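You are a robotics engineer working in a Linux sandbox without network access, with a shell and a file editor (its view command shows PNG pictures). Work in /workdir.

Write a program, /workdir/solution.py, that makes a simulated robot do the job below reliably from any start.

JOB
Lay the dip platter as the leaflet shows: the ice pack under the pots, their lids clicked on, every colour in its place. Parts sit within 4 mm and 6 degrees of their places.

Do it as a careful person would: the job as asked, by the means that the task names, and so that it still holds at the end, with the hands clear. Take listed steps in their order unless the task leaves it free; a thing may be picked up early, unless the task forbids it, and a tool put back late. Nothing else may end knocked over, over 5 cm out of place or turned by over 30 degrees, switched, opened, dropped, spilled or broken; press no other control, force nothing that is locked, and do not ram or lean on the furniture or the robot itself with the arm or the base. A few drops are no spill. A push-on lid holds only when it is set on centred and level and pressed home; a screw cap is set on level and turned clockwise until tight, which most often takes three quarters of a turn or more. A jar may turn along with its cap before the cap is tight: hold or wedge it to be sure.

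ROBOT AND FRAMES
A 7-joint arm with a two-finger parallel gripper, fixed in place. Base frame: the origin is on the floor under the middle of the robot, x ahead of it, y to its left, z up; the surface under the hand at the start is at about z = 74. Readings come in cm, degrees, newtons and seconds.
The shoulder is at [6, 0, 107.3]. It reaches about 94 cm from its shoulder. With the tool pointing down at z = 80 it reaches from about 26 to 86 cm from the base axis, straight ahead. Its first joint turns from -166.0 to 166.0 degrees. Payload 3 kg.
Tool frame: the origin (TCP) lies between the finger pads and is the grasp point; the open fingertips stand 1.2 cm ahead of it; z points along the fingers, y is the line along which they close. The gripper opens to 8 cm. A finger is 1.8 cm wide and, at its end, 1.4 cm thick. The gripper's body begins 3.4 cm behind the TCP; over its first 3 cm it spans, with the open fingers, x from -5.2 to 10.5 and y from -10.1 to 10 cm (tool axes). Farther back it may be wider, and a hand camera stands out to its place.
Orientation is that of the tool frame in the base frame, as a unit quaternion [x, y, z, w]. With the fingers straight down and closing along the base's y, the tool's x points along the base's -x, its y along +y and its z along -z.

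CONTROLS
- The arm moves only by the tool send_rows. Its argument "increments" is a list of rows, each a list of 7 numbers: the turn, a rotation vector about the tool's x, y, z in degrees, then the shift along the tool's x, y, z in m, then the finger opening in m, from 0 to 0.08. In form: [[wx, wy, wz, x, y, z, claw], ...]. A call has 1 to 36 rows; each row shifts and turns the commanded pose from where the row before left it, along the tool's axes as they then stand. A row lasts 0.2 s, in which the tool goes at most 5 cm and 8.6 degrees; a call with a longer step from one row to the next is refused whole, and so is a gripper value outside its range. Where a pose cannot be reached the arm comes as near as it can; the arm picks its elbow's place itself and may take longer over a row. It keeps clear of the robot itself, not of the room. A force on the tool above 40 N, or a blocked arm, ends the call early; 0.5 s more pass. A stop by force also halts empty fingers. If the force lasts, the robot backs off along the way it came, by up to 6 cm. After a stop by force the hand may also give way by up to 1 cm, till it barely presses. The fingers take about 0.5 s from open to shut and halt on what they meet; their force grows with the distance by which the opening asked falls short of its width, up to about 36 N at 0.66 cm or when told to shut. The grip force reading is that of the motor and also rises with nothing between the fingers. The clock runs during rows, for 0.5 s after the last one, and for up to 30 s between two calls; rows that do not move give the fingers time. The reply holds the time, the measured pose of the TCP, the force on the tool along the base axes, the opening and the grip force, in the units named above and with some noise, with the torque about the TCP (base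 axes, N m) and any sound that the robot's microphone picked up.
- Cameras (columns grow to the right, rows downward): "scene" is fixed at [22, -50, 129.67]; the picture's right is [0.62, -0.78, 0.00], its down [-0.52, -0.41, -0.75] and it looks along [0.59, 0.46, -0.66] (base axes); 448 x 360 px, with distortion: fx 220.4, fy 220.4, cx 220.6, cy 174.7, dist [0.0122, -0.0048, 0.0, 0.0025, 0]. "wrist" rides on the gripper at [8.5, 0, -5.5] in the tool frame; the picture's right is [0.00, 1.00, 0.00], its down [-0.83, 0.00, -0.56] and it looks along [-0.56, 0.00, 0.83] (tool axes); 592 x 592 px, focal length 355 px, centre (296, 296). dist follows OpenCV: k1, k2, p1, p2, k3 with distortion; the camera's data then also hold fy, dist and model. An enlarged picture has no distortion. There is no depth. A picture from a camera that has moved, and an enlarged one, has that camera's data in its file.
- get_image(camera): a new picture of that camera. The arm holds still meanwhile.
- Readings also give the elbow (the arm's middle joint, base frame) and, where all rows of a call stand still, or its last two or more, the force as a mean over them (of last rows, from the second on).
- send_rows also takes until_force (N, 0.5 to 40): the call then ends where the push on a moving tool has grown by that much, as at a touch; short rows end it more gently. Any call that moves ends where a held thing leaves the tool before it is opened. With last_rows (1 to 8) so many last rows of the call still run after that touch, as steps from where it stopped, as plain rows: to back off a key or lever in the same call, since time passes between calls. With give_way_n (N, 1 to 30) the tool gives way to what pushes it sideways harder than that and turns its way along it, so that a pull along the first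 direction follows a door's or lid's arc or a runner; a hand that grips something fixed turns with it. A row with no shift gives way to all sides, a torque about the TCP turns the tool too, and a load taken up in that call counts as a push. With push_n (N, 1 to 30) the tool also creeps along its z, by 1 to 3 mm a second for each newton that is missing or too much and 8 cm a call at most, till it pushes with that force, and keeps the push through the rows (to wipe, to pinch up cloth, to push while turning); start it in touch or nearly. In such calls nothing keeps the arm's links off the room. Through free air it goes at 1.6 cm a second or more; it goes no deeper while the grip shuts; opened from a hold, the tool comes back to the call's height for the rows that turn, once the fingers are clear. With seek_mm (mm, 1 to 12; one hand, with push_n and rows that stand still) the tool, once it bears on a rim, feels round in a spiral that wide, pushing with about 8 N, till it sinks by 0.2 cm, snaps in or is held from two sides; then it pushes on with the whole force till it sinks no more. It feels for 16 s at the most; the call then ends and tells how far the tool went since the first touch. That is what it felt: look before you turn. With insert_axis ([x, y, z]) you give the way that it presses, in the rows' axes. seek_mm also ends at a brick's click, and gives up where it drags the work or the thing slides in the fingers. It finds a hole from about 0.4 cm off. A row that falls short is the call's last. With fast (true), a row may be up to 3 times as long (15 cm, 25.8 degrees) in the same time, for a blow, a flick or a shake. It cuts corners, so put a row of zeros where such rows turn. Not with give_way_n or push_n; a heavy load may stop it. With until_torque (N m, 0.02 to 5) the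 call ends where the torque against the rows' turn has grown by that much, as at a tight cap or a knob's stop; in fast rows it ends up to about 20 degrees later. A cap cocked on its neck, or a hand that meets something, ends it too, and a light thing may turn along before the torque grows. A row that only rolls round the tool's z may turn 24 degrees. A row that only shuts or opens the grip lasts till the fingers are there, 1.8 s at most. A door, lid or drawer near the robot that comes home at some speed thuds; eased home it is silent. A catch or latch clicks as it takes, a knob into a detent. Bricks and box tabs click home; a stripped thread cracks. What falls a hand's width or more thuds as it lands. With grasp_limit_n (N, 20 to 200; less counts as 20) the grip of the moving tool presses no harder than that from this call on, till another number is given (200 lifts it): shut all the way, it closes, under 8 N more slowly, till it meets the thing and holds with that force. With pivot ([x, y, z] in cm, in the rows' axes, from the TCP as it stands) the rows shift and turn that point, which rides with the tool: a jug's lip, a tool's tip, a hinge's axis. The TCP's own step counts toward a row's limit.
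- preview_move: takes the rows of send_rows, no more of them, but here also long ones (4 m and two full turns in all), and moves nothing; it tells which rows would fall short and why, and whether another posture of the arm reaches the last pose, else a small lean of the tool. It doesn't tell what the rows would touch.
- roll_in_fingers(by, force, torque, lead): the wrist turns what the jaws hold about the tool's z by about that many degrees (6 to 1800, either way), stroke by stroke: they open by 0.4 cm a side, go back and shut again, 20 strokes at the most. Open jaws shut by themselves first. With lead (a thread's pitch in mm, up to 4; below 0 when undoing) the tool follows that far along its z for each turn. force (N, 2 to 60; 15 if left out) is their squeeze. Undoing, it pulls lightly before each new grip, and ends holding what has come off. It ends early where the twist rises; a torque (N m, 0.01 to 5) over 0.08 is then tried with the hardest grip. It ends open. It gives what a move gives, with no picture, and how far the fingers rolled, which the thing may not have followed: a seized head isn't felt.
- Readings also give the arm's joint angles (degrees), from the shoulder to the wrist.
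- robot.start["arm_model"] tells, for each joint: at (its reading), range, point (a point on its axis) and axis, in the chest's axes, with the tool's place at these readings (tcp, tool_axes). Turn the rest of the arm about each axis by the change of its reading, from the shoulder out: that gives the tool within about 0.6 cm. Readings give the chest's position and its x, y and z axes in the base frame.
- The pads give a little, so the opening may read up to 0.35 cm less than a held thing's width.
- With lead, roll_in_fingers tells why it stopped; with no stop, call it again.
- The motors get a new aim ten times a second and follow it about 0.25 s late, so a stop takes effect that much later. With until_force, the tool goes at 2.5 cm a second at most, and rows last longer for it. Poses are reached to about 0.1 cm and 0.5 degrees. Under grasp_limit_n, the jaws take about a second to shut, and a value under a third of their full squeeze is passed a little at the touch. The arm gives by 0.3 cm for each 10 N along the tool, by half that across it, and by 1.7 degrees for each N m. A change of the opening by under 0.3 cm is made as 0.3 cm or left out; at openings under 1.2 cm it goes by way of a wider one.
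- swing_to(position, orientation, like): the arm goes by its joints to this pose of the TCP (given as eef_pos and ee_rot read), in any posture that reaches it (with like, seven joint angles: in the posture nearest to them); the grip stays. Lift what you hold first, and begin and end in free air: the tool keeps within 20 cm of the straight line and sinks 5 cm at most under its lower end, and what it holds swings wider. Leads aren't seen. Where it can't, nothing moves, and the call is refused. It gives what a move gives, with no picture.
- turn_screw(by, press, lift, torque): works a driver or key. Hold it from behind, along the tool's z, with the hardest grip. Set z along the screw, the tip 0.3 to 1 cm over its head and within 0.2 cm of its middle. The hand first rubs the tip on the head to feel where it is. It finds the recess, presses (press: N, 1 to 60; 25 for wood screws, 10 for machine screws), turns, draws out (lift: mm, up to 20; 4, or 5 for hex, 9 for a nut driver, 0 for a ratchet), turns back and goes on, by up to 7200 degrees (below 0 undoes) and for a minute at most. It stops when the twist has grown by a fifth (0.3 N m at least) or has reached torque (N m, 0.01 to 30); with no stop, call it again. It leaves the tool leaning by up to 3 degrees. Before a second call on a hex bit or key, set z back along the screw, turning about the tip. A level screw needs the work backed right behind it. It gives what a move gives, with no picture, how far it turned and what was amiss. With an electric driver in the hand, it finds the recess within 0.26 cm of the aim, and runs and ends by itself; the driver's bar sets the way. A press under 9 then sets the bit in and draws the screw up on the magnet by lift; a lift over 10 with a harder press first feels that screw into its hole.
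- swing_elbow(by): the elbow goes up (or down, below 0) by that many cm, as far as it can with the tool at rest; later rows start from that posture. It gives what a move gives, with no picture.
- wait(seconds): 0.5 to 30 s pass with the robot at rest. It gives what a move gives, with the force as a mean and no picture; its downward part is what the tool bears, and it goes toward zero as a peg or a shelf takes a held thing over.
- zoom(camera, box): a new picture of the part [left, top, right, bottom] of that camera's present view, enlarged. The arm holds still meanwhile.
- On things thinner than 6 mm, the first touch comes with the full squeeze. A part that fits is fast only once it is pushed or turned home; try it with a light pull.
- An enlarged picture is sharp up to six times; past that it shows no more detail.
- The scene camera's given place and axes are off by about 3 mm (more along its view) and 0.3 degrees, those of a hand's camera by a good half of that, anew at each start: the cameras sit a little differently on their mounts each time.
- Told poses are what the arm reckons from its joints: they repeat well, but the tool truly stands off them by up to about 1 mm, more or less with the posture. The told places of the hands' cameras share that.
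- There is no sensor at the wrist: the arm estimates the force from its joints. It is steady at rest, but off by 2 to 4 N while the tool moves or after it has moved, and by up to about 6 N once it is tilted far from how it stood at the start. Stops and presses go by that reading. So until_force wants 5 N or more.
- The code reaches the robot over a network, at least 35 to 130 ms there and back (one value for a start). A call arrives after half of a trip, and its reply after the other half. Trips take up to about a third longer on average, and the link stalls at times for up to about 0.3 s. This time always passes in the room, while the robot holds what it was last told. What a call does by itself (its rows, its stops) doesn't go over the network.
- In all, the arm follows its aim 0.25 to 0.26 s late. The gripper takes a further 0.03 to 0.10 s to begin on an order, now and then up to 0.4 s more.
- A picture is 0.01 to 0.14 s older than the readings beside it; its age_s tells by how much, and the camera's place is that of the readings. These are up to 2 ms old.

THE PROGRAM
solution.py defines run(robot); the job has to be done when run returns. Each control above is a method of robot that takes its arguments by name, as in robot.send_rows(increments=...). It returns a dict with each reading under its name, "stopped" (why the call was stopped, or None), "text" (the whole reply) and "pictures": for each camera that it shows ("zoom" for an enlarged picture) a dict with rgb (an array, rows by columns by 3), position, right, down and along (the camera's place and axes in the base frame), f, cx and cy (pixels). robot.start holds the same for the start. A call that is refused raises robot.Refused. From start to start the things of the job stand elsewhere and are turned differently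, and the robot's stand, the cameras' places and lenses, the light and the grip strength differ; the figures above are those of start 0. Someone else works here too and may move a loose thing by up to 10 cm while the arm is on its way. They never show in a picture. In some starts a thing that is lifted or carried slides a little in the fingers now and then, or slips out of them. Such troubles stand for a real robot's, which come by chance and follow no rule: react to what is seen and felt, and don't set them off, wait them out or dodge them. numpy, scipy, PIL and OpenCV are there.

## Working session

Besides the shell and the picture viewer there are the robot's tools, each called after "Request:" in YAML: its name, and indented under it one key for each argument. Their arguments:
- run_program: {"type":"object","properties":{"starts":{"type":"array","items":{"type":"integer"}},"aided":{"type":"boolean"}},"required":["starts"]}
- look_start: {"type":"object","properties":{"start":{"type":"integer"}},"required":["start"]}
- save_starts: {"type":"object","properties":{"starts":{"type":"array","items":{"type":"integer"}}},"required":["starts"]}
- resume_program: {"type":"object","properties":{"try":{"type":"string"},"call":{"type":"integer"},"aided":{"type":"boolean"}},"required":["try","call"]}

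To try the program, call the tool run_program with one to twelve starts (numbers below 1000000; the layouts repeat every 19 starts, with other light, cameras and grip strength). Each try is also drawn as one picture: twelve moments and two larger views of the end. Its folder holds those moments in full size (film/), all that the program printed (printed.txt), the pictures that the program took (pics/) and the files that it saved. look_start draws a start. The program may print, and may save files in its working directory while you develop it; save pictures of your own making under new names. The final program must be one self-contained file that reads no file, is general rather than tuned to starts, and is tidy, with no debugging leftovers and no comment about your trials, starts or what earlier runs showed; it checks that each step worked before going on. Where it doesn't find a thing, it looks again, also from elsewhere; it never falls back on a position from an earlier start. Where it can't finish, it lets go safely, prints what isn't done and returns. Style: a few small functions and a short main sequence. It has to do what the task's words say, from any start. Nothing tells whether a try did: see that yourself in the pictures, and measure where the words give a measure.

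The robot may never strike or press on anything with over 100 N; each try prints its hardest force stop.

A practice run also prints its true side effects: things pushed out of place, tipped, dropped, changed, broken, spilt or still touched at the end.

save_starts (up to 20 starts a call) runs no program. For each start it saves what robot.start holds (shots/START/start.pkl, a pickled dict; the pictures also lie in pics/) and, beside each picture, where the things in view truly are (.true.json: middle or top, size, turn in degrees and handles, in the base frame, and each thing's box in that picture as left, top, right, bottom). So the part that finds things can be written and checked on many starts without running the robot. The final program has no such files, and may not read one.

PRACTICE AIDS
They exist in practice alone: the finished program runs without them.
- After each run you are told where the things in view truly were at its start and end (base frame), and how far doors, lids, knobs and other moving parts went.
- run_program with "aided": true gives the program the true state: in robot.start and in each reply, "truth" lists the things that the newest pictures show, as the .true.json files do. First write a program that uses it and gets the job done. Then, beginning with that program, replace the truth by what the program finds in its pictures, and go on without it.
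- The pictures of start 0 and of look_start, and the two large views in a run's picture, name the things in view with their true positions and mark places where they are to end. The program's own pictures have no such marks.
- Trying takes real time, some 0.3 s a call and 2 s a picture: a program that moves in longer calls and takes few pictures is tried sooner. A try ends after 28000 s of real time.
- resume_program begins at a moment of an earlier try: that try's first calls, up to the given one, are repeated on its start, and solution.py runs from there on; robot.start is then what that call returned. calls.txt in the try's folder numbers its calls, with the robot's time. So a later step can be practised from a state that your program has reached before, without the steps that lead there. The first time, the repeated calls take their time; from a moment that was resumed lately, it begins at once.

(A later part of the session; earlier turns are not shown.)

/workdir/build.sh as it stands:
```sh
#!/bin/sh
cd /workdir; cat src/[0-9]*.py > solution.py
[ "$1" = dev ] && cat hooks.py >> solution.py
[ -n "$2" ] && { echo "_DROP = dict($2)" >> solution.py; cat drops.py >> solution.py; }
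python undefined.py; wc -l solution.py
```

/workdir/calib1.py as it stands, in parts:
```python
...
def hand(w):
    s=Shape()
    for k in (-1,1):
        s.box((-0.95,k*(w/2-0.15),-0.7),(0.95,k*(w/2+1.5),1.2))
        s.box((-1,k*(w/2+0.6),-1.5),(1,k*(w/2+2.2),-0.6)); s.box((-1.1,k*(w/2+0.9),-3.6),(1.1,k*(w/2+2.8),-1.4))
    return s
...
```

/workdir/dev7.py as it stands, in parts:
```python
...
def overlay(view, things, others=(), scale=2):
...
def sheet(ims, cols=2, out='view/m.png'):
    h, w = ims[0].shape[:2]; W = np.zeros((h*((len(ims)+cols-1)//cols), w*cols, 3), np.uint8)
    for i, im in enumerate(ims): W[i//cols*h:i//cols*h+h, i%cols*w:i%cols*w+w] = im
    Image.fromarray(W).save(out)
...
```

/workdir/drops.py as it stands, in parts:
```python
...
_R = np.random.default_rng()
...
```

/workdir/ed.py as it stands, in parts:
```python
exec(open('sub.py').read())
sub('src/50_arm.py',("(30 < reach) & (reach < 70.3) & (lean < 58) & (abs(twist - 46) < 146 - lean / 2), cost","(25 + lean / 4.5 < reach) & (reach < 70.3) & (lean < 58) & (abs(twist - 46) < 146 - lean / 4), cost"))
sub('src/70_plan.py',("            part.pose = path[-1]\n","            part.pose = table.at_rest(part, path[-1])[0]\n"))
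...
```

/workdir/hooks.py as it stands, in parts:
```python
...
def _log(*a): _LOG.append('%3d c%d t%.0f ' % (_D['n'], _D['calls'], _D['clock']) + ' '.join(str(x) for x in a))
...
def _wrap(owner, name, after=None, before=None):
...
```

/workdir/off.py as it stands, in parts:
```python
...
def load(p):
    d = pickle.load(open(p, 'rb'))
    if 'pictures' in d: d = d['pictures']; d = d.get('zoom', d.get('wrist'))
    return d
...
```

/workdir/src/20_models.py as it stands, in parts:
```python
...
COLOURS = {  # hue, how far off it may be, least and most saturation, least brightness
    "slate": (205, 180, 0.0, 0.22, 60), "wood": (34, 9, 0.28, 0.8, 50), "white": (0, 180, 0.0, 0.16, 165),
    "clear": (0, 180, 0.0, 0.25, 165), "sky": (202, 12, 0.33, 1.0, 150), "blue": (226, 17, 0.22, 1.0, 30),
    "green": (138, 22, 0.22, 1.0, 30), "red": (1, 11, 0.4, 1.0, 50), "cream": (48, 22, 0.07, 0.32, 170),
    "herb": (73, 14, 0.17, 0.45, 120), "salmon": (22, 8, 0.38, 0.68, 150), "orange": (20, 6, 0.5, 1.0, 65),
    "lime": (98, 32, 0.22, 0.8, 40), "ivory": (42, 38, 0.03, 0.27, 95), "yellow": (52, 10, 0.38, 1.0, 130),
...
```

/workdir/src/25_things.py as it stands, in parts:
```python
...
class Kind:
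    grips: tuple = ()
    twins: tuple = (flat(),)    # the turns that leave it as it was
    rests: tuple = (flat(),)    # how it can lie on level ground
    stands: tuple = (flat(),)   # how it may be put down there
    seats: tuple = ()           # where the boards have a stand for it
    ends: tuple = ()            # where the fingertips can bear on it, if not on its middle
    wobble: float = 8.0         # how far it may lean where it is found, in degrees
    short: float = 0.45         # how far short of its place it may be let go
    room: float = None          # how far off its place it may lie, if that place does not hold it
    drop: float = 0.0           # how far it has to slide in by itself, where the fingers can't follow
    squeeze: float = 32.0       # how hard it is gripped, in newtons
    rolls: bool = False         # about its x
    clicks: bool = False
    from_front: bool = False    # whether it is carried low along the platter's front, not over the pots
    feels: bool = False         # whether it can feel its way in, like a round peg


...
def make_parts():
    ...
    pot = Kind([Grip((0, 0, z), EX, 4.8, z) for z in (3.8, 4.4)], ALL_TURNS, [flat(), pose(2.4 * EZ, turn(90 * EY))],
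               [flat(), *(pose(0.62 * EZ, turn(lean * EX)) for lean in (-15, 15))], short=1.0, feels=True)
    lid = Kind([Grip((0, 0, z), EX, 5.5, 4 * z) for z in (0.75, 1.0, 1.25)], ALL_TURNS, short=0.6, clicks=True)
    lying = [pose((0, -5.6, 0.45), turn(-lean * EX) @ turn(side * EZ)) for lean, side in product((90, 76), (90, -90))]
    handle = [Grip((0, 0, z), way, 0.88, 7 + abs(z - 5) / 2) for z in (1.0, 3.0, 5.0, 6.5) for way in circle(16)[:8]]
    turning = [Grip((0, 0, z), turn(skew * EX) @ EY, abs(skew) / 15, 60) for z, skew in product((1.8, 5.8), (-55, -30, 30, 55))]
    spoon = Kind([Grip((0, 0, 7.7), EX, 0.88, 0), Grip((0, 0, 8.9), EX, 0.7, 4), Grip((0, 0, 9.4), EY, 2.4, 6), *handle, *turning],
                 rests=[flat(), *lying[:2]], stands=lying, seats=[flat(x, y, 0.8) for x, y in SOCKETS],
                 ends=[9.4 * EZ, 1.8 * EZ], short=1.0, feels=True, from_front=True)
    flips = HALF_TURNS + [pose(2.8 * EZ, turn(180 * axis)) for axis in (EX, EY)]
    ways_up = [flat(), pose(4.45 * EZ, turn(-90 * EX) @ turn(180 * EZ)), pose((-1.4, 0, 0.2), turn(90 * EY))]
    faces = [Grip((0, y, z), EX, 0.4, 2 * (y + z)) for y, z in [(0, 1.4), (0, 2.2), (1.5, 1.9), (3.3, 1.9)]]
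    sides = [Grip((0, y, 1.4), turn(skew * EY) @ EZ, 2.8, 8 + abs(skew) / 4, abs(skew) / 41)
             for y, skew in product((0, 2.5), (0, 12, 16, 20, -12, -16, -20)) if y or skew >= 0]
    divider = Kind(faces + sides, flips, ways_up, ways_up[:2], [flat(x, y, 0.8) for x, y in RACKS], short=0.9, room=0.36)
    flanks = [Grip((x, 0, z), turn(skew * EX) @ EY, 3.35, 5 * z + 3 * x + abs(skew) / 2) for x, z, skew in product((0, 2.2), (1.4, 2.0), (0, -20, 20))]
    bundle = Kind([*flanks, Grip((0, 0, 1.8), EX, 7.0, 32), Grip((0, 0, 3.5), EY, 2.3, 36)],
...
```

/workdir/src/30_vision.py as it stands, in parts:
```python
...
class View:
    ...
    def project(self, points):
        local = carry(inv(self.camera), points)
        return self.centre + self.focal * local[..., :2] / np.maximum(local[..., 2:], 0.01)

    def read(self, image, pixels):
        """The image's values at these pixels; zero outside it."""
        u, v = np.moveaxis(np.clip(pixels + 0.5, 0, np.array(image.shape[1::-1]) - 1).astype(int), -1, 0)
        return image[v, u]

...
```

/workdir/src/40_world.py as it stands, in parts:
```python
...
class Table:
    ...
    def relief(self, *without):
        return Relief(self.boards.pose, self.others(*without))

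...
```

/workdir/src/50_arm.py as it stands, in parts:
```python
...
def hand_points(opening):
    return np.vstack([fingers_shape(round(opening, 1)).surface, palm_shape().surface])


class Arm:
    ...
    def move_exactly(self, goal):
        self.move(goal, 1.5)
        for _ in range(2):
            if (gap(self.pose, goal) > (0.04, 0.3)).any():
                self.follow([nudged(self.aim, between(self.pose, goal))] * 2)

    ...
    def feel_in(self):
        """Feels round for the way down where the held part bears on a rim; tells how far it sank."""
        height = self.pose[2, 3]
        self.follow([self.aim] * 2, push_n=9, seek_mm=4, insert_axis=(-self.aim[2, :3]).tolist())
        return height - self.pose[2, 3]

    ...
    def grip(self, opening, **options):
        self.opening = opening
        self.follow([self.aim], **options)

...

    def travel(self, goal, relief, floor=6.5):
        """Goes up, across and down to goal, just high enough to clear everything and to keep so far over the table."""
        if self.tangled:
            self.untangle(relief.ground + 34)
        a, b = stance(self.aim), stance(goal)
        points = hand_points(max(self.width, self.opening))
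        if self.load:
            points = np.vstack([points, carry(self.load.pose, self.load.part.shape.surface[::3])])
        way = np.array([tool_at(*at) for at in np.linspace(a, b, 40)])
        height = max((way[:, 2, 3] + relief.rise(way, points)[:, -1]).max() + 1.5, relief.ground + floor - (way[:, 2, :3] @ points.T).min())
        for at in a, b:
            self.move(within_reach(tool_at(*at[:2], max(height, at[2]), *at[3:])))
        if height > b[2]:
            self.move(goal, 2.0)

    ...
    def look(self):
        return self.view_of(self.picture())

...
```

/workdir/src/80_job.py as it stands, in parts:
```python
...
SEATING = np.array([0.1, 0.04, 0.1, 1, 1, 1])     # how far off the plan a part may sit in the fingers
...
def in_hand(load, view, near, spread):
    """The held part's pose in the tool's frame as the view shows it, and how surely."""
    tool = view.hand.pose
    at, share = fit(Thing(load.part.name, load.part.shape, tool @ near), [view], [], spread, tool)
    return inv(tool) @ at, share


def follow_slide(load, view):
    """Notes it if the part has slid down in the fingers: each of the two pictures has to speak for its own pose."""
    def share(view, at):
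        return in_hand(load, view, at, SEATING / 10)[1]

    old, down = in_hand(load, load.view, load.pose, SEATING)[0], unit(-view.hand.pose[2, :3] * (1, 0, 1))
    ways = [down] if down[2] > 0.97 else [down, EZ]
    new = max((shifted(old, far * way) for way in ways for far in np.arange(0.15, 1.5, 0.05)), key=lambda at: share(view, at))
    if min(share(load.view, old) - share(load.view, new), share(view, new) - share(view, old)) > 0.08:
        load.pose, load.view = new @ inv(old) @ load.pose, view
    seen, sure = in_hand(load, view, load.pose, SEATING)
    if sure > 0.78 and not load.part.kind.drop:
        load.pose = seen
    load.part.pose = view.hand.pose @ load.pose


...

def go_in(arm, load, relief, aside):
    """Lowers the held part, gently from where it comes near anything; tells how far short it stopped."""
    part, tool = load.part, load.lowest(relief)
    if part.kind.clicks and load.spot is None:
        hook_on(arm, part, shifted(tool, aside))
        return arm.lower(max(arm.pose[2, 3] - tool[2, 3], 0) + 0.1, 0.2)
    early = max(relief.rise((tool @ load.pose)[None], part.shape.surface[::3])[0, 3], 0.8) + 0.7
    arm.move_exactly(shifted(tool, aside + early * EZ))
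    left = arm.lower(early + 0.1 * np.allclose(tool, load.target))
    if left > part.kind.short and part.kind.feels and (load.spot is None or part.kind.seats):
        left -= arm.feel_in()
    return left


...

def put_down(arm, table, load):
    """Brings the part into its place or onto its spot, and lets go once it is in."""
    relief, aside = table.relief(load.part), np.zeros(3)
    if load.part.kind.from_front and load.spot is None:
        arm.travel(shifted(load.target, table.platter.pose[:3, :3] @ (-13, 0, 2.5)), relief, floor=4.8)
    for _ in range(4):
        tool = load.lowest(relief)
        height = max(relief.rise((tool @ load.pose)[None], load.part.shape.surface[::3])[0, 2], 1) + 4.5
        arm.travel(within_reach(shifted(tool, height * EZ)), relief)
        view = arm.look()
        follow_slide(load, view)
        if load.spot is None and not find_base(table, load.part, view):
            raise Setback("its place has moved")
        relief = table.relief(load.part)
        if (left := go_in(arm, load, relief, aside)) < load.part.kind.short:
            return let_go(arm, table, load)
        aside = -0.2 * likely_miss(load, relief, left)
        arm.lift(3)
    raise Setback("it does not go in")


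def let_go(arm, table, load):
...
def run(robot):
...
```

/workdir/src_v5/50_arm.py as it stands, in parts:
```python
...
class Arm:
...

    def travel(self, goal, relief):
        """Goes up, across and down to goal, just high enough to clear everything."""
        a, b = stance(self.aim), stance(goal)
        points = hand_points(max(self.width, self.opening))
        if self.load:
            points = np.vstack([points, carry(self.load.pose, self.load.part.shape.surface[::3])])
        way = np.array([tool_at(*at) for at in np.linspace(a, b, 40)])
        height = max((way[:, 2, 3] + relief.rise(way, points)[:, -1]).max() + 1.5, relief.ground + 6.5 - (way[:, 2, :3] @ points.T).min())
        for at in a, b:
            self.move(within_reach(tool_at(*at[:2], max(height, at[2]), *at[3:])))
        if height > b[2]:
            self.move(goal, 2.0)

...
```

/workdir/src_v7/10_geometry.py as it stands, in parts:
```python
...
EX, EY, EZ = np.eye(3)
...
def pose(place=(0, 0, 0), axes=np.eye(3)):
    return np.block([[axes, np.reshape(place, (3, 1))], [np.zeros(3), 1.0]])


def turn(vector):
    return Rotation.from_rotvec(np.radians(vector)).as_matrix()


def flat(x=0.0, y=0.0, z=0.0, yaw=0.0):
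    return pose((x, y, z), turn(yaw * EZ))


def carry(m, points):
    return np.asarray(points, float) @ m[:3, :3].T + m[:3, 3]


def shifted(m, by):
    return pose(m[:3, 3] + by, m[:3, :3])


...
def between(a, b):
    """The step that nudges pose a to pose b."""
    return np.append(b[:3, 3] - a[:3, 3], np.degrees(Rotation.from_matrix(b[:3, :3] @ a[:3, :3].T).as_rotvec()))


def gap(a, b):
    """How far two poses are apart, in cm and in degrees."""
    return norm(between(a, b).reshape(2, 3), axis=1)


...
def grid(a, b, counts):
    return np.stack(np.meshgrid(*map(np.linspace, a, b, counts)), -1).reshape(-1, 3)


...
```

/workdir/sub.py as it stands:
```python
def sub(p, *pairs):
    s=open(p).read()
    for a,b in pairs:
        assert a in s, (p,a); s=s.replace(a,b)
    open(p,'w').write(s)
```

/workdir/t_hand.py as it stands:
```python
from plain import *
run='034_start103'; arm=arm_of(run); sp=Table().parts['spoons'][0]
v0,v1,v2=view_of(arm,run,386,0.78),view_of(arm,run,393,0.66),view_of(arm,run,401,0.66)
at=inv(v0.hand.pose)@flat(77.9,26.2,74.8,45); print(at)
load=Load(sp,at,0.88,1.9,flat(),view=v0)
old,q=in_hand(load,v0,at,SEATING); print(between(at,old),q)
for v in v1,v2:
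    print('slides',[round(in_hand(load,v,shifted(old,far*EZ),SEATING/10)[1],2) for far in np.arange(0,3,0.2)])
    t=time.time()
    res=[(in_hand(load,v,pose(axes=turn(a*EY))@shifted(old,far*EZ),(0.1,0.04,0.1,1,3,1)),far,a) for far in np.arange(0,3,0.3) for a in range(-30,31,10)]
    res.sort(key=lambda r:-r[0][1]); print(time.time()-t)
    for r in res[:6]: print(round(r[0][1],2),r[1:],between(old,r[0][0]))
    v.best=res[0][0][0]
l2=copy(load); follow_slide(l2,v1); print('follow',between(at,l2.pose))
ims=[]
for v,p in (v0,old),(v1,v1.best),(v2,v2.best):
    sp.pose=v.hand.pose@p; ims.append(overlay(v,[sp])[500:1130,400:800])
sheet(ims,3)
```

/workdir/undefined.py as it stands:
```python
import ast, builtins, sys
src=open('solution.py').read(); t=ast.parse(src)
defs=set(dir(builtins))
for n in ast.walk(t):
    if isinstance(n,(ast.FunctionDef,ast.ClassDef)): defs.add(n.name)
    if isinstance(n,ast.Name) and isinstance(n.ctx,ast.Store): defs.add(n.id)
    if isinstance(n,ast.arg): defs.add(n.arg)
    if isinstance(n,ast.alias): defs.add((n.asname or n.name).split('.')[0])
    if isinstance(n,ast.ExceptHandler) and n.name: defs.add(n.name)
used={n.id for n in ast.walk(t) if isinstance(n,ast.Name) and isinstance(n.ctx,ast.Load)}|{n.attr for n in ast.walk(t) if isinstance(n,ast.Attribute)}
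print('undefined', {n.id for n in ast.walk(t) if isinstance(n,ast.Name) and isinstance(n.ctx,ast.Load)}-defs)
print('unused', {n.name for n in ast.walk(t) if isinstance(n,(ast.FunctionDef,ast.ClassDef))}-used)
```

```bash
cd /workdir && cp -r src src_v8 && python - <<'E'
exec(open('sub.py').read())
import subprocess
print(subprocess.run("grep -n 'short: float\|floor=\|def follow_slide\|def put_down' src/*.py",shell=True,capture_output=True,text=True).stdout)
sub('src/25_things.py',
("    room: float = None ","    sag: float = 1.7            # how far it may slide down in the fingers without leaving them\n    room: float = None "),
("short=1.0, feels=True, from_front=True)","short=1.0, sag=2.8, feels=True, from_front=True)"))
sub('src/50_arm.py',
("    def travel(self, goal, relief, floor=6.5):\n        \"\"\"Goes up, across and down to goal, just high enough to clear everything and to keep so far over the table.\"\"\"",
 "    def travel(self, goal, relief):\n        \"\"\"Goes up, across and down to goal, just high enough to clear everything, even if the load slides.\"\"\""),
("        points = hand_points(max(self.width, self.opening))\n        if self.load:\n            points = np.vstack([points, carry(self.load.pose, self.load.part.shape.surface[::3])])\n",
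 "        points, spare = hand_points(max(self.width, self.opening)), 1.5\n        if self.load:\n            points, spare = np.vstack([points, carry(self.load.pose, self.load.part.shape.surface[::3])]), self.load.part.kind.sag\n"),
(".max() + 1.5, relief.ground + floor - ",".max() + spare, relief.ground + 6.5 - "))
sub('src/80_job.py',
("(-13, 0, 2.5)), relief, floor=4.8)","(-13, 0, 4)), relief)"),
('''    """Notes it if the part has slid down in the fingers: each of the two pictures has to speak for its own pose."""''',
 '''    """Notes it if the part has slid or swung in the fingers: each of the two pictures has to speak for its own pose."""'''),
('''    ways = [down] if down[2] > 0.97 else [down, EZ]
    new = max((shifted(old, far * way) for way in ways for far in np.arange(0.15, 1.5, 0.05)), key=lambda at: share(view, at))
''','''    slid = [shifted(old, far * way) for way in ([down] if down[2] > 0.97 else [down, EZ]) for far in np.arange(0.15, load.part.kind.sag, 0.05)]
    new = max(slid, key=lambda at: share(view, at))
    if max(share(view, new), share(view, old)) < 0.7 * share(load.view, old):
        swung = [pose(axes=turn(angle * EY)) @ at for angle in range(-36, 37, 3) for at in [old, *slid[3::6]]]
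        new = max([new, *swung], key=lambda at: share(view, at) - 0.02 * gap(at, old) @ (1, 0.1))
'''),
('''def put_down(arm, table, load):''','''def sticks_in(view, seat):
    """Whether the wooden handle shows in the mouth of this stand, where that is in sight."""
    pixels = view.project(carry(seat, grid((0, 0, 2.3), (0, 0, 3.0), (1, 1, 5))))
    wooden = view.read(view.colours, pixels)[view.read(view.free, pixels), list(COLOURS).index("wood")]
    return 2 * wooden.sum() >= len(wooden)


def put_down(arm, table, load):'''),
('''        if (left := go_in(arm, load, relief, aside)) < load.part.kind.short:
            return let_go(arm, table, load)
''','''        left = go_in(arm, load, relief, aside)
        if left < load.part.kind.short and (not load.in_socket(table) or sticks_in(arm.look(), load.spot)):
            return let_go(arm, table, load)
'''))
E
grep -n "load.spot is None or part.kind.seats" src/*.py
```

```text
src/25_things.py:20:    short: float = 0.45         # how far short of its place it may be let go
src/50_arm.py:124:    def travel(self, goal, relief, floor=6.5):
src/80_job.py:51:def follow_slide(load, view):
src/80_job.py:118:def put_down(arm, table, load):
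src/80_job.py:122:        arm.travel(shifted(load.target, table.platter.pose[:3, :3] @ (-13, 0, 2.5)), relief, floor=4.8)

src/80_job.py:108:    if left > part.kind.short and part.kind.feels and (load.spot is None or part.kind.seats):<stdin>:3: SyntaxWarning: invalid escape sequence '\|'
```

```bash
cd /workdir && python - <<'E'
exec(open('sub.py').read())
s=open('src/80_job.py').read()
a=s.index('def sticks_in'); b=s.index('def put_down'); f=s[a:b]; s=s[:a]+s[b:]
s=s.replace('def go_in(',f+'def go_in(')
open('src/80_job.py','w').write(s)
sub('src/80_job.py',
('''        left = go_in(arm, load, relief, aside)
        if left < load.part.kind.short and (not load.in_socket(table) or sticks_in(arm.look(), load.spot)):
            return let_go(arm, table, load)
''','''        if (left := go_in(arm, load, relief, aside)) < load.part.kind.short:
            return let_go(arm, table, load)
'''),
('''    if left > part.kind.short and part.kind.feels and (load.spot is None or part.kind.seats):
        left -= arm.feel_in()
    return left
''','''    on_stand = load.spot is not None and load.spot[2, 3] > relief.ground + 0.4
    if left > part.kind.short and part.kind.feels and (load.spot is None or on_stand):
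        left -= arm.feel_in()
    return early if part.kind.feels and on_stand and not sticks_in(arm.look(), load.spot) else left
'''))
E
python t_hand.py | tail -1; cat >> t_hand.py <<'E'
t=time.time(); l3=copy(l2); follow_slide(l3,v2); print('follow2',between(at,l3.pose),time.time()-t)
print(sticks_in(v0,flat(77.9,26.2,74.8,45)),sticks_in(v2,flat(77.9,26.2,74.8,45)),sticks_in(v2,flat(83.2,31.5,74.8,45)))
for v,p in (v0,old),(v1,l2.pose),(v2,l3.pose):
    sp.pose=v.hand.pose@p; ims.append(overlay(v,[sp])[500:1130,400:800])
sheet(ims[3:],3)
E
python t_hand.py | tail -3
```

```text
follow [ -2.16  -0.     1.85   0.   -12.    -0.  ]
follow [ -2.16  -0.     1.85   0.   -12.    -0.  ]
follow2 [ -2.16  -0.     1.85   0.   -12.    -0.  ] 2.183675765991211
True False True
```

View /workdir/view/m.png

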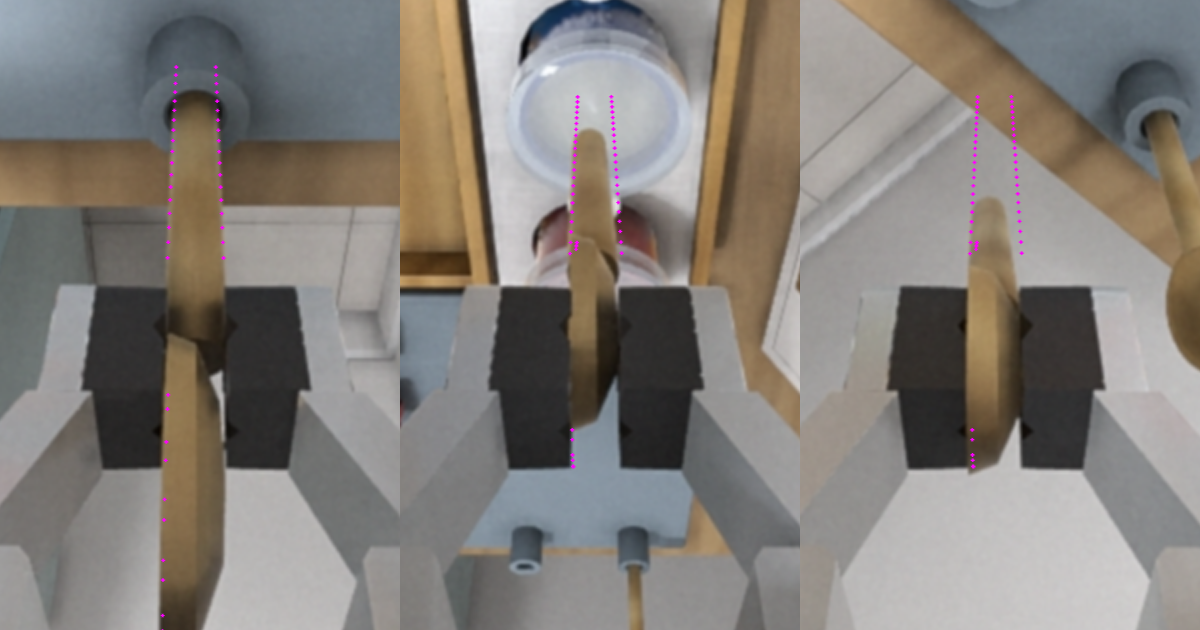

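```bash
cd /workdir && python - <<'E'
exec(open('sub.py').read())
sub('src/80_job.py',
('''        swung = [pose(axes=turn(angle * EY)) @ at for angle in range(-36, 37, 3) for at in [old, *slid[3::6]]]
        new = max([new, *swung], key=lambda at: share(view, at) - 0.02 * gap(at, old) @ (1, 0.1))
''','''        swung = [pose(axes=turn(angle * EY)) @ at for angle, at in product(range(-36, 37, 3), [old, *slid[5::6]])]
        new, _ = max((in_hand(load, view, at, 1.5 * SEATING) for at in swung), key=lambda seen: seen[1] - gap(seen[0], old) @ (0.01, 0.002))
'''))
E
python t_hand.py | tail -3
```

```text
follow [ -3.69  -0.14   1.5    0.81 -20.76  -0.13]
follow2 [ -6.65  -0.2    2.32   1.07 -35.63  -0.52] 1.9243450164794922
True False True
```

View /workdir/view/m.png

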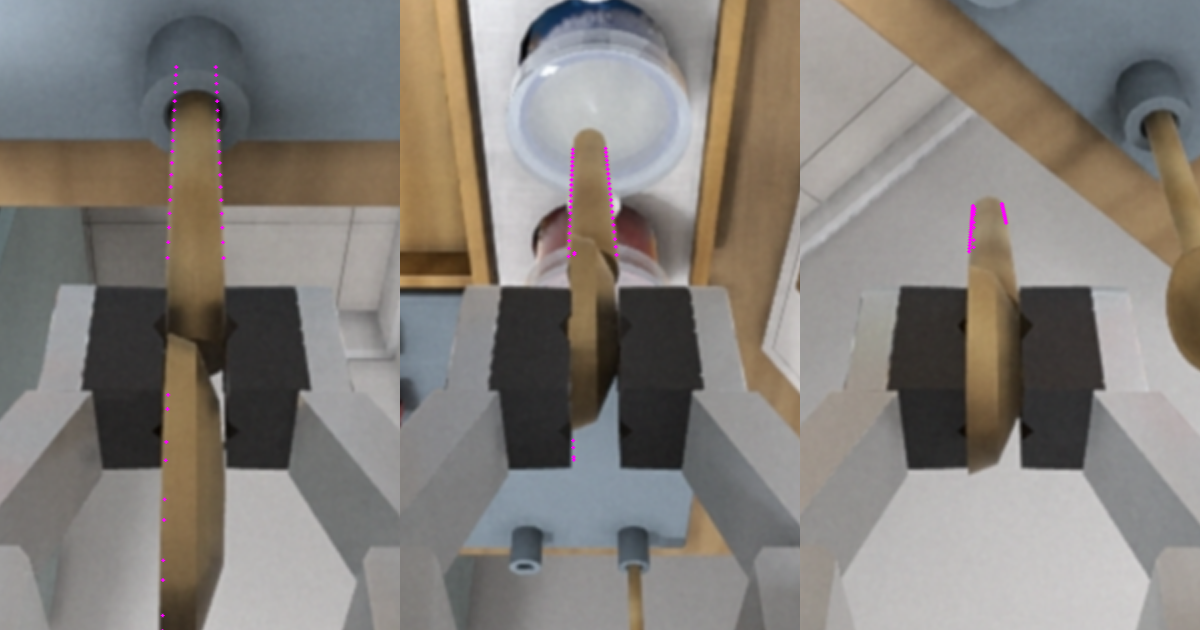

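```bash
cd /workdir && for r in 035_start105 035_start106; do echo == $r; grep -B6 -A6 "fingers met" runs/$r/log.txt | cut -c1-200; done
```

```text
== 035_start105
 27 c146 t249 plan red pot PARK pick [194.  -3. -51.] put [-15.  14.  51.] open 5.8
 28 c150 t257 confirm red pot True [0.53, 0.53] [ 12.01 -36.25   0.88] ERR [ 0.12 -0.1   0.08] yaw -83.3 tilt 21/21 
 28 c150 t257 plan red pot PARK pick [194.  -3. -52.] put [-15.  14.  51.] open 5.8
 28 c153 t261   exact [-0.08  0.07  0.06 -0.04 -0.06 -0.02]
 28 c154 t263     send_rows stopped in row 8: the arm was blocked; the command None F [-1.5, -1.1, 1.8] w 5.8 [ 13.14 -35.79   5.77]
 28 c154 t263   lower (np.float64(3.0), 0.4) left 0.92 F [-1.5 -1.1  1.8]
 28 c154 t263   !! pick_up the fingers met something
 28 c154 t263   !! pick_up the fingers met something
 28 c154 t263 recover
 28 c156 t266 survey
 34 c181 t304 search red pot True [0.68, 0.43, 0.55, 0.55, 0.5, 0.39, 0.44, 0.63] [ 11.96 -36.32   0.82] ERR [ 0.07 -0.16  0.06] yaw -83.3 tilt 22/21
 36 c189 t334 confirm red pot True [0.71, 0.7] [ 12.03 -36.32   0.68] ERR [ 0.12 -0.17 -0.08] yaw -83.3 tilt 22/21 
 36 c189 t334 confirm platter True [0.82, 0.81, 0.81] [-0.09 -0.03 -0.03] ERR [ 0.01 -0.15 -0.01] yaw -0.0 tilt 0/0 
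 36 c189 t334 confirm leaflet True [0.71, 0.68] [14.85 -0.88  0.25]  
--
 50 c286 t488 plan lid  pick [63. -0. -0.] put [90.  0. -0.] open 6.5
 51 c291 t496 confirm lid True [0.94, 0.93, 0.93] [ -0.63 -20.54   0.8 ]  
 51 c291 t496 plan lid  pick [63.  0. -0.] put [90.  0. -0.] open 6.5
 51 c294 t502   exact [ 0.07  0.01  0.01 -0.22  0.14 -0.19]
 51 c295 t504     send_rows stopped in row 7: the force on the tool changed by None F [-1.4, 0.9, -0.7] w 6.45 [ -0.67 -20.54   3.35]
 51 c295 t504   lower (np.float64(3.0), 0.4) left 1.19 F [-1.4  0.9 -0.7]
 51 c295 t504   !! pick_up the fingers met something
 51 c295 t504   !! pick_up the fingers met something
 51 c295 t504 recover
 51 c297 t507 survey
 57 c322 t542 search lid True [0.21, 0.02, 0.79, 0.79, 0.64, 0.79, 0.8, 0.85] [  0.44 -27.61   0.8 ] 
 59 c330 t567 confirm lid True [0.79, 0.8, 0.72] [  0.48 -27.6    0.79]  
 59 c330 t567 confirm platter True [0.82, 0.82, 0.82] [-0.09 -0.02 -0.03] ERR [ 0.02 -0.15  0.  ] yaw -0.0 tilt 0/0 
 59 c330 t567 confirm leaflet True [0.69, 0.64] [14.82 -0.89  0.27]  
== 035_start106
 10 c39 t90 confirm leaflet True [0.86, 0.85] [15.12  0.01  0.13]  
 10 c39 t90 plan ice pack  pick [90.  8. -0.] put [90.  8. -0.] open 6.0
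 12 c47 t104 confirm ice pack True [0.9, 0.89, 0.86] [-1.33 30.49  0.81] ERR [ 0.01  0.04 -0.04] yaw -0.1 tilt 0/0 
 12 c47 t104 plan ice pack  pick [90.  8. -0.] put [90.  8. -0.] open 6.0
 12 c51 t110     send_rows stopped in row 6: the force on the tool changed by None F [-0.7, 1.4, -0.8] w 5.99 [-1.26 30.47  4.02]
 12 c51 t110   lower (np.float64(3.0), 0.4) left 1.61 F [-0.7  1.4 -0.8]
 12 c51 t110   !! pick_up the fingers met something
 12 c51 t110   !! pick_up the fingers met something
 12 c51 t110 recover
 12 c53 t114 survey
 18 c78 t148 search ice pack True [0.21, 0.53, 0.8, 0.79, 0.79, 0.79, 0.83, 0.8] [-0.31 33.31  0.8 ] ERR [ 0.04 -0.02 -0.04] yaw 0.0 tilt 0/0
 20 c86 t172 confirm ice pack True [0.82, 0.84, 0.83] [-0.27 33.33  0.81] ERR [ 0.08 -0.   -0.03] yaw 0.0 tilt 0/0 
 20 c86 t172 confirm platter True [0.8, 0.8, 0.79] [ 0.02 -0.01 -0.  ] ERR [-0.02  0.06 -0.04] yaw -0.0 tilt 0/0 
 20 c86 t172 confirm leaflet True [0.67, 0.67] [15.04  0.05  0.25]  
```

```bash
cd /workdir && cat >> drops.py <<'E'
_lift = Arm.lift
def _slift(arm, height):
    l = arm.load
    if l and height == 2.5 and l.part.name == 'spoon' and l.part.pose[2, 2] > 0.99 and l.width < 1 and l.spot is None and _R.random() < _DROP.get('slide', 0):
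        far = _R.uniform(0.8, 2.4); arm.load = None; arm.grip(arm.width + 0.6); arm.move_exactly(shifted(arm.aim, far * EZ)); arm.grip(0.0, grasp_limit_n=32); arm.load = l
        _log('SLIDE', far, arm.width); _lift(arm, height); l.part._dropped = 1
    else: _lift(arm, height)
Arm.lift = _slift
_wrap(None, 'sticks_in', lambda r, v, s: _log('  STICKS', r, v.read(v.free, v.project(carry(s, grid((0, 0, 2.3), (0, 0, 3.0), (1, 1, 5))))).sum()))
E
./build.sh dev "spoon=1,slide=0.45,cycles=3,limit=3000"
```

```text
undefined set()
unused {'__getattr__', '__init__'}
1774 solution.py
```

Request:
run_program:
  starts: [107,108,109,110]
  aided: true

```text
start 107: the program ran to its end; ended at 2932 s after 1363 calls; force stops 1, the hardest at 40 N; side effects: dip spoon1 on the floor; picture: runs/036_start107/film.png
truly, at the start (base frame, cm): bamboo platter middle [68.1, 5.5, 76.4], turned -90.0 degrees; ice pack middle [66.7, 36.0, 75.7], turned -90.0 degrees; pot holder middle [75.5, 36.0, 77.2], turned -90.0 degrees; blue dip pot middle [75.4, -13.6, 77.4], turned -140.0 degrees; green dip pot middle [75.9, -22.5, 77.4], turned -90.0 degrees; red dip pot middle [77.8, -30.4, 77.4], turned -30.0 degrees; dip spoon middle [76.1, -36.5, 80.4], turned -90.0 degrees; dip spoon middle [68.6, -36.5, 80.4], turned -90.0 degrees; white divider middle [60.5, 42.5, 76.2], turned -90.0 degrees; white divider middle [60.5, 29.5, 76.2], turned -90.0 degrees; white divider middle [56.5, 42.5, 76.2], turned -90.0 degrees; white divider middle [56.5, 29.5, 76.2], turned -90.0 degrees; carrot bundle middle [58.7, -25.0, 76.5], turned -90.0 degrees; cucumber bundle middle [59.2, -37.7, 76.5], turned -2.0 degrees; red pepper bundle middle [46.1, -21.2, 75.7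], turned -70.0 degrees; white radish bundle middle [58.7, -14.0, 76.5], turned -90.0 degrees
truly, at the end (base frame, cm): bamboo platter middle [53.5, 24.3, 76.4], turned -38.0 degrees; ice pack middle [56.6, 28.3, 75.7], turned -37.0 degrees; pot holder middle [56.7, 28.2, 79.4], turned -38.0 degrees; blue dip pot middle [56.5, 28.1, 79.2], turned 36.0 degrees; green dip pot middle [49.6, 33.7, 79.2], turned -23.0 degrees; dip spoon middle [76.1, -36.5, 80.4], turned -90.0 degrees; white divider middle [59.9, 58.2, 76.2], turned -114.0 degrees; white divider middle [56.9, 42.4, 76.2], turned -90.0 degrees; white divider middle [56.3, 59.8, 76.2], turned -114.0 degrees; white divider middle [50.9, 47.9, 76.2], turned -115.0 degrees; carrot bundle middle [58.7, -25.0, 76.5], turned -90.0 degrees; cucumber bundle middle [59.2, -37.7, 76.5], turned -2.0 degrees; red pepper bundle middle [46.1, -21.2, 75.7], turned -70.0 degrees; white radish bundle middle [58.7, -14.0, 76.5], turned -90.0 degrees; baby corn bundle middle [58.7, -30.5, 76.5], turned -90.0 degrees; clear pot lid middle [49.6, 33.7, 81.7], turned -60.0 degrees
ice pack: the fingers met something
spoon: it does not go in
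spoon: the fingers did not close on it
spoon: it slipped out of the fingers
spoon: the fingers cannot get at it
spoon: the fingers cannot get at it
spoon: the fingers cannot get at it
spoon: the hand met something
spoon: the fingers cannot get at it
spoon: the fingers cannot get at it
FAILED too many recoveries
divider: its place has moved
FAILED too many recoveries
Not finished: too many recoveries. Not laid: pot holder, spoon, spoon, divider, divider, divider, divider, carrot bundle, cucumber bundle, pepper bundle, radish bundle, corn bundle.
pics 283 calls 1363 real 3214

start 108: the program ran to its end; ended at 3268 s after 1700 calls; force stops 0; side effects: dip spoon0 on the floor; picture: runs/036_start108/film.png
truly, at the start (base frame, cm): bamboo platter middle [68.1, 15.5, 76.4], turned -90.0 degrees; ice pack middle [66.7, 46.0, 75.7], turned -90.0 degrees; pot holder middle [75.5, 46.0, 77.2], turned -90.0 degrees; blue dip pot middle [75.9, -5.0, 77.4], turned -90.0 degrees; green dip pot middle [75.9, -12.5, 77.4], turned -90.0 degrees; red dip pot middle [75.9, -20.0, 77.4], turned -90.0 degrees; dip spoon middle [76.1, -26.5, 80.4], turned -90.0 degrees; dip spoon middle [68.6, -26.5, 80.4], turned -90.0 degrees; white divider middle [60.5, 52.5, 76.2], turned -90.0 degrees; white divider middle [60.5, 39.5, 76.2], turned -90.0 degrees; white divider middle [56.5, 52.5, 76.2], turned -90.0 degrees; white divider middle [56.5, 39.5, 76.2], turned -90.0 degrees; carrot bundle middle [40.4, -15.6, 75.7], turned -122.0 degrees; cucumber bundle middle [58.7, -26.0, 76.5], turned -90.0 degrees; red pepper bundle middle [43.1, -26.4, 75.7], turned 50.0 degrees; white radish bundle middle [58.7, -4.0, 76.5], turned -90.0 degrees
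truly, at the end (base frame, cm): bamboo platter middle [68.1, 15.5, 76.4], turned -90.0 degrees; pot holder middle [73.0, 15.5, 79.4], turned -90.0 degrees; blue dip pot middle [73.1, 15.5, 79.2], turned -81.0 degrees; green dip pot middle [73.1, 24.3, 79.2], turned -81.0 degrees; red dip pot middle [72.9, 6.7, 79.2], turned -57.0 degrees; dip spoon middle [45.0, 19.0, 74.5], turned 177.0 degrees; white divider middle [59.1, 51.3, 75.5], turned -115.0 degrees; white divider middle [63.6, 18.2, 76.2], turned -180.0 degrees; white divider middle [63.5, 7.6, 76.2], turned -180.0 degrees; white divider middle [63.6, 12.9, 76.2], turned -180.0 degrees; carrot bundle middle [63.7, 26.0, 76.5], turned -90.0 degrees; cucumber bundle middle [63.6, 20.6, 76.5], turned -90.0 degrees; red pepper bundle middle [63.5, 15.5, 76.5], turned 91.0 degrees; white radish bundle middle [63.5, 10.2, 76.6], turned -90.0 degrees; baby corn bundle middle [63.6, 4.9, 76.5], turned 91.0 degrees; clear pot lid middle [73.1, 24.3, 81.7], turned -119.0 degrees
spoon: dropped on purpose
spoon: it slipped out of the fingers
spoon: the fingers did not close on it
spoon: the fingers did not close on it
spoon: it slipped out of the fingers
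FAILED the spoon is lost
spoon: it does not go in
spoon: it does not go in
spoon: dropped on purpose
spoon: the fingers did not close on it
spoon: it is not where it was
FAILED too many recoveries
divider: it slipped out of the fingers
FAILED too many recoveries
The platter is laid.
pics 323 calls 1700 real 3408

start 109: the program ran to its end; ended at 2554 s after 1450 calls; force stops 0; side effects: none; picture: runs/036_start109/film.png
truly, at the start (base frame, cm): bamboo platter middle [68.1, 10.5, 76.4], turned -90.0 degrees; ice pack middle [66.7, 41.0, 75.7], turned -90.0 degrees; pot holder middle [75.5, 41.0, 77.2], turned -90.0 degrees; blue dip pot middle [75.9, -10.0, 77.4], turned -90.0 degrees; green dip pot middle [75.9, -17.5, 77.4], turned -90.0 degrees; red dip pot middle [77.8, -25.7, 77.4], turned -104.0 degrees; dip spoon middle [76.1, -31.5, 80.4], turned -90.0 degrees; dip spoon middle [68.6, -31.5, 80.4], turned -90.0 degrees; white divider middle [60.5, 47.5, 76.2], turned -90.0 degrees; white divider middle [60.5, 34.5, 76.2], turned -90.0 degrees; white divider middle [56.5, 47.5, 76.2], turned -90.0 degrees; white divider middle [56.5, 34.5, 76.2], turned -90.0 degrees; carrot bundle middle [55.9, -22.9, 76.5], turned -3.0 degrees; cucumber bundle middle [60.5, -32.3, 76.5], turned -8.0 degrees; red pepper bundle middle [58.7, -14.5, 76.5], turned -90.0 degrees; white radish bundle middle [58.7, -9.0, 76.5], turned -90.0 degrees
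truly, at the end (base frame, cm): bamboo platter middle [68.9, 10.4, 76.4], turned -89.0 degrees; pot holder middle [73.8, 10.5, 79.4], turned -89.0 degrees; dip spoon middle [71.4, -29.2, 75.3], turned 14.0 degrees; carrot bundle middle [55.9, -22.8, 76.6], turned -3.0 degrees; cucumber bundle middle [60.4, -32.3, 76.5], turned -8.0 degrees; red pepper bundle middle [58.7, -14.4, 76.6], turned -90.0 degrees; white radish bundle middle [58.7, -8.9, 76.6], turned -90.0 degrees; baby corn bundle middle [41.3, -20.2, 75.7], turned 68.0 degrees; vegetable board middle [67.1, -20.0, 75.5], turned -90.0 degrees; lunch tray middle [52.6, -23.0, 51.4], turned -90.0 degrees
ice pack: it is not where it was put
ice pack: no grasp was free, so it was drawn aside
ice pack: no grasp was free, so it was drawn aside
spoon: dropped on purpose
spoon: dropped on purpose
spoon: it slipped out of the fingers
spoon: the fingers did not close on it
spoon: it does not keep still
spoon: the fingers did not close on it
spoon: dropped on purpose
spoon: dropped on purpose
spoon: it does not go in
FAILED the spoon could not be put down
Not finished: the spoon could not be put down. Not laid: spoon, divider, divider, divider, divider, carrot bundle, cucumber bundle, pepper bundle, radish bundle, corn bundle.
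pics 262 calls 1450 real 2550

start 110: the program ran to its end; ended at 2781 s after 1476 calls; force stops 0; side effects: none; picture: runs/036_start110/film.png
truly, at the start (base frame, cm): bamboo platter middle [68.1, 10.5, 76.4], turned -90.0 degrees; ice pack middle [66.7, 41.0, 75.7], turned -90.0 degrees; pot holder middle [75.5, 41.0, 77.2], turned -90.0 degrees; blue dip pot middle [75.9, -10.0, 77.4], turned -90.0 degrees; green dip pot middle [81.8, -17.8, 77.0], turned -124.0 degrees; red dip pot middle [75.9, -25.0, 77.4], turned -90.0 degrees; dip spoon middle [76.1, -31.5, 80.4], turned -90.0 degrees; dip spoon middle [68.6, -31.5, 80.4], turned -90.0 degrees; white divider middle [60.5, 47.5, 76.2], turned -90.0 degrees; white divider middle [60.5, 34.5, 76.2], turned -90.0 degrees; white divider middle [56.5, 47.5, 76.2], turned -90.0 degrees; white divider middle [56.5, 34.5, 76.2], turned -90.0 degrees; carrot bundle middle [58.7, -20.0, 76.5], turned -90.0 degrees; cucumber bundle middle [46.4, -28.0, 75.7], turned 102.0 degrees; red pepper bundle middle [44.4, -19.4, 75.7], turned -53.0 degrees; white radish bundle middle [58.7, -9.0, 76.5], turned -90.0 degrees
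truly, at the end (base frame, cm): bamboo platter middle [68.1, 10.5, 76.4], turned -90.0 degrees; pot holder middle [73.3, 10.3, 79.4], turned -90.0 degrees; blue dip pot middle [73.1, 10.5, 79.2], turned -78.0 degrees; green dip pot middle [73.2, 19.3, 79.2], turned -67.0 degrees; red dip pot middle [73.2, 1.7, 79.2], turned -79.0 degrees; dip spoon middle [73.3, 15.0, 82.2], turned 93.0 degrees; dip spoon middle [60.7, 8.3, 75.3], turned 2.0 degrees; white divider middle [60.5, 47.5, 76.2], turned -90.0 degrees; white divider middle [60.5, 34.5, 76.2], turned -90.0 degrees; white divider middle [63.6, 2.5, 76.2], turned -180.0 degrees; white divider middle [56.4, 47.4, 75.8], turned -91.0 degrees; carrot bundle middle [58.7, -20.0, 76.6], turned -90.0 degrees; cucumber bundle middle [46.4, -28.0, 75.7], turned 102.0 degrees; red pepper bundle middle [44.4, -19.4, 75.7], turned -53.0 degrees; white radish bundle middle [58.7, -9.0, 76.6], turned -90.0 degrees; baby corn bundle middle [59.5, -31.1, 76.6], turned 52.0 degrees
spoon: it does not go in
spoon: it does not go in
spoon: dropped on purpose
spoon: it slipped out of the fingers
spoon: it slipped out of the fingers
spoon: it is not where it was
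spoon: it is not where it was
FAILED the spoon is lost
divider: it does not go in
FAILED too many recoveries
Not finished: too many recoveries. Not laid: spoon, divider, divider, divider, carrot bundle, cucumber bundle, pepper bundle, radish bundle, corn bundle.
pics 267 calls 1476 real 3089
```

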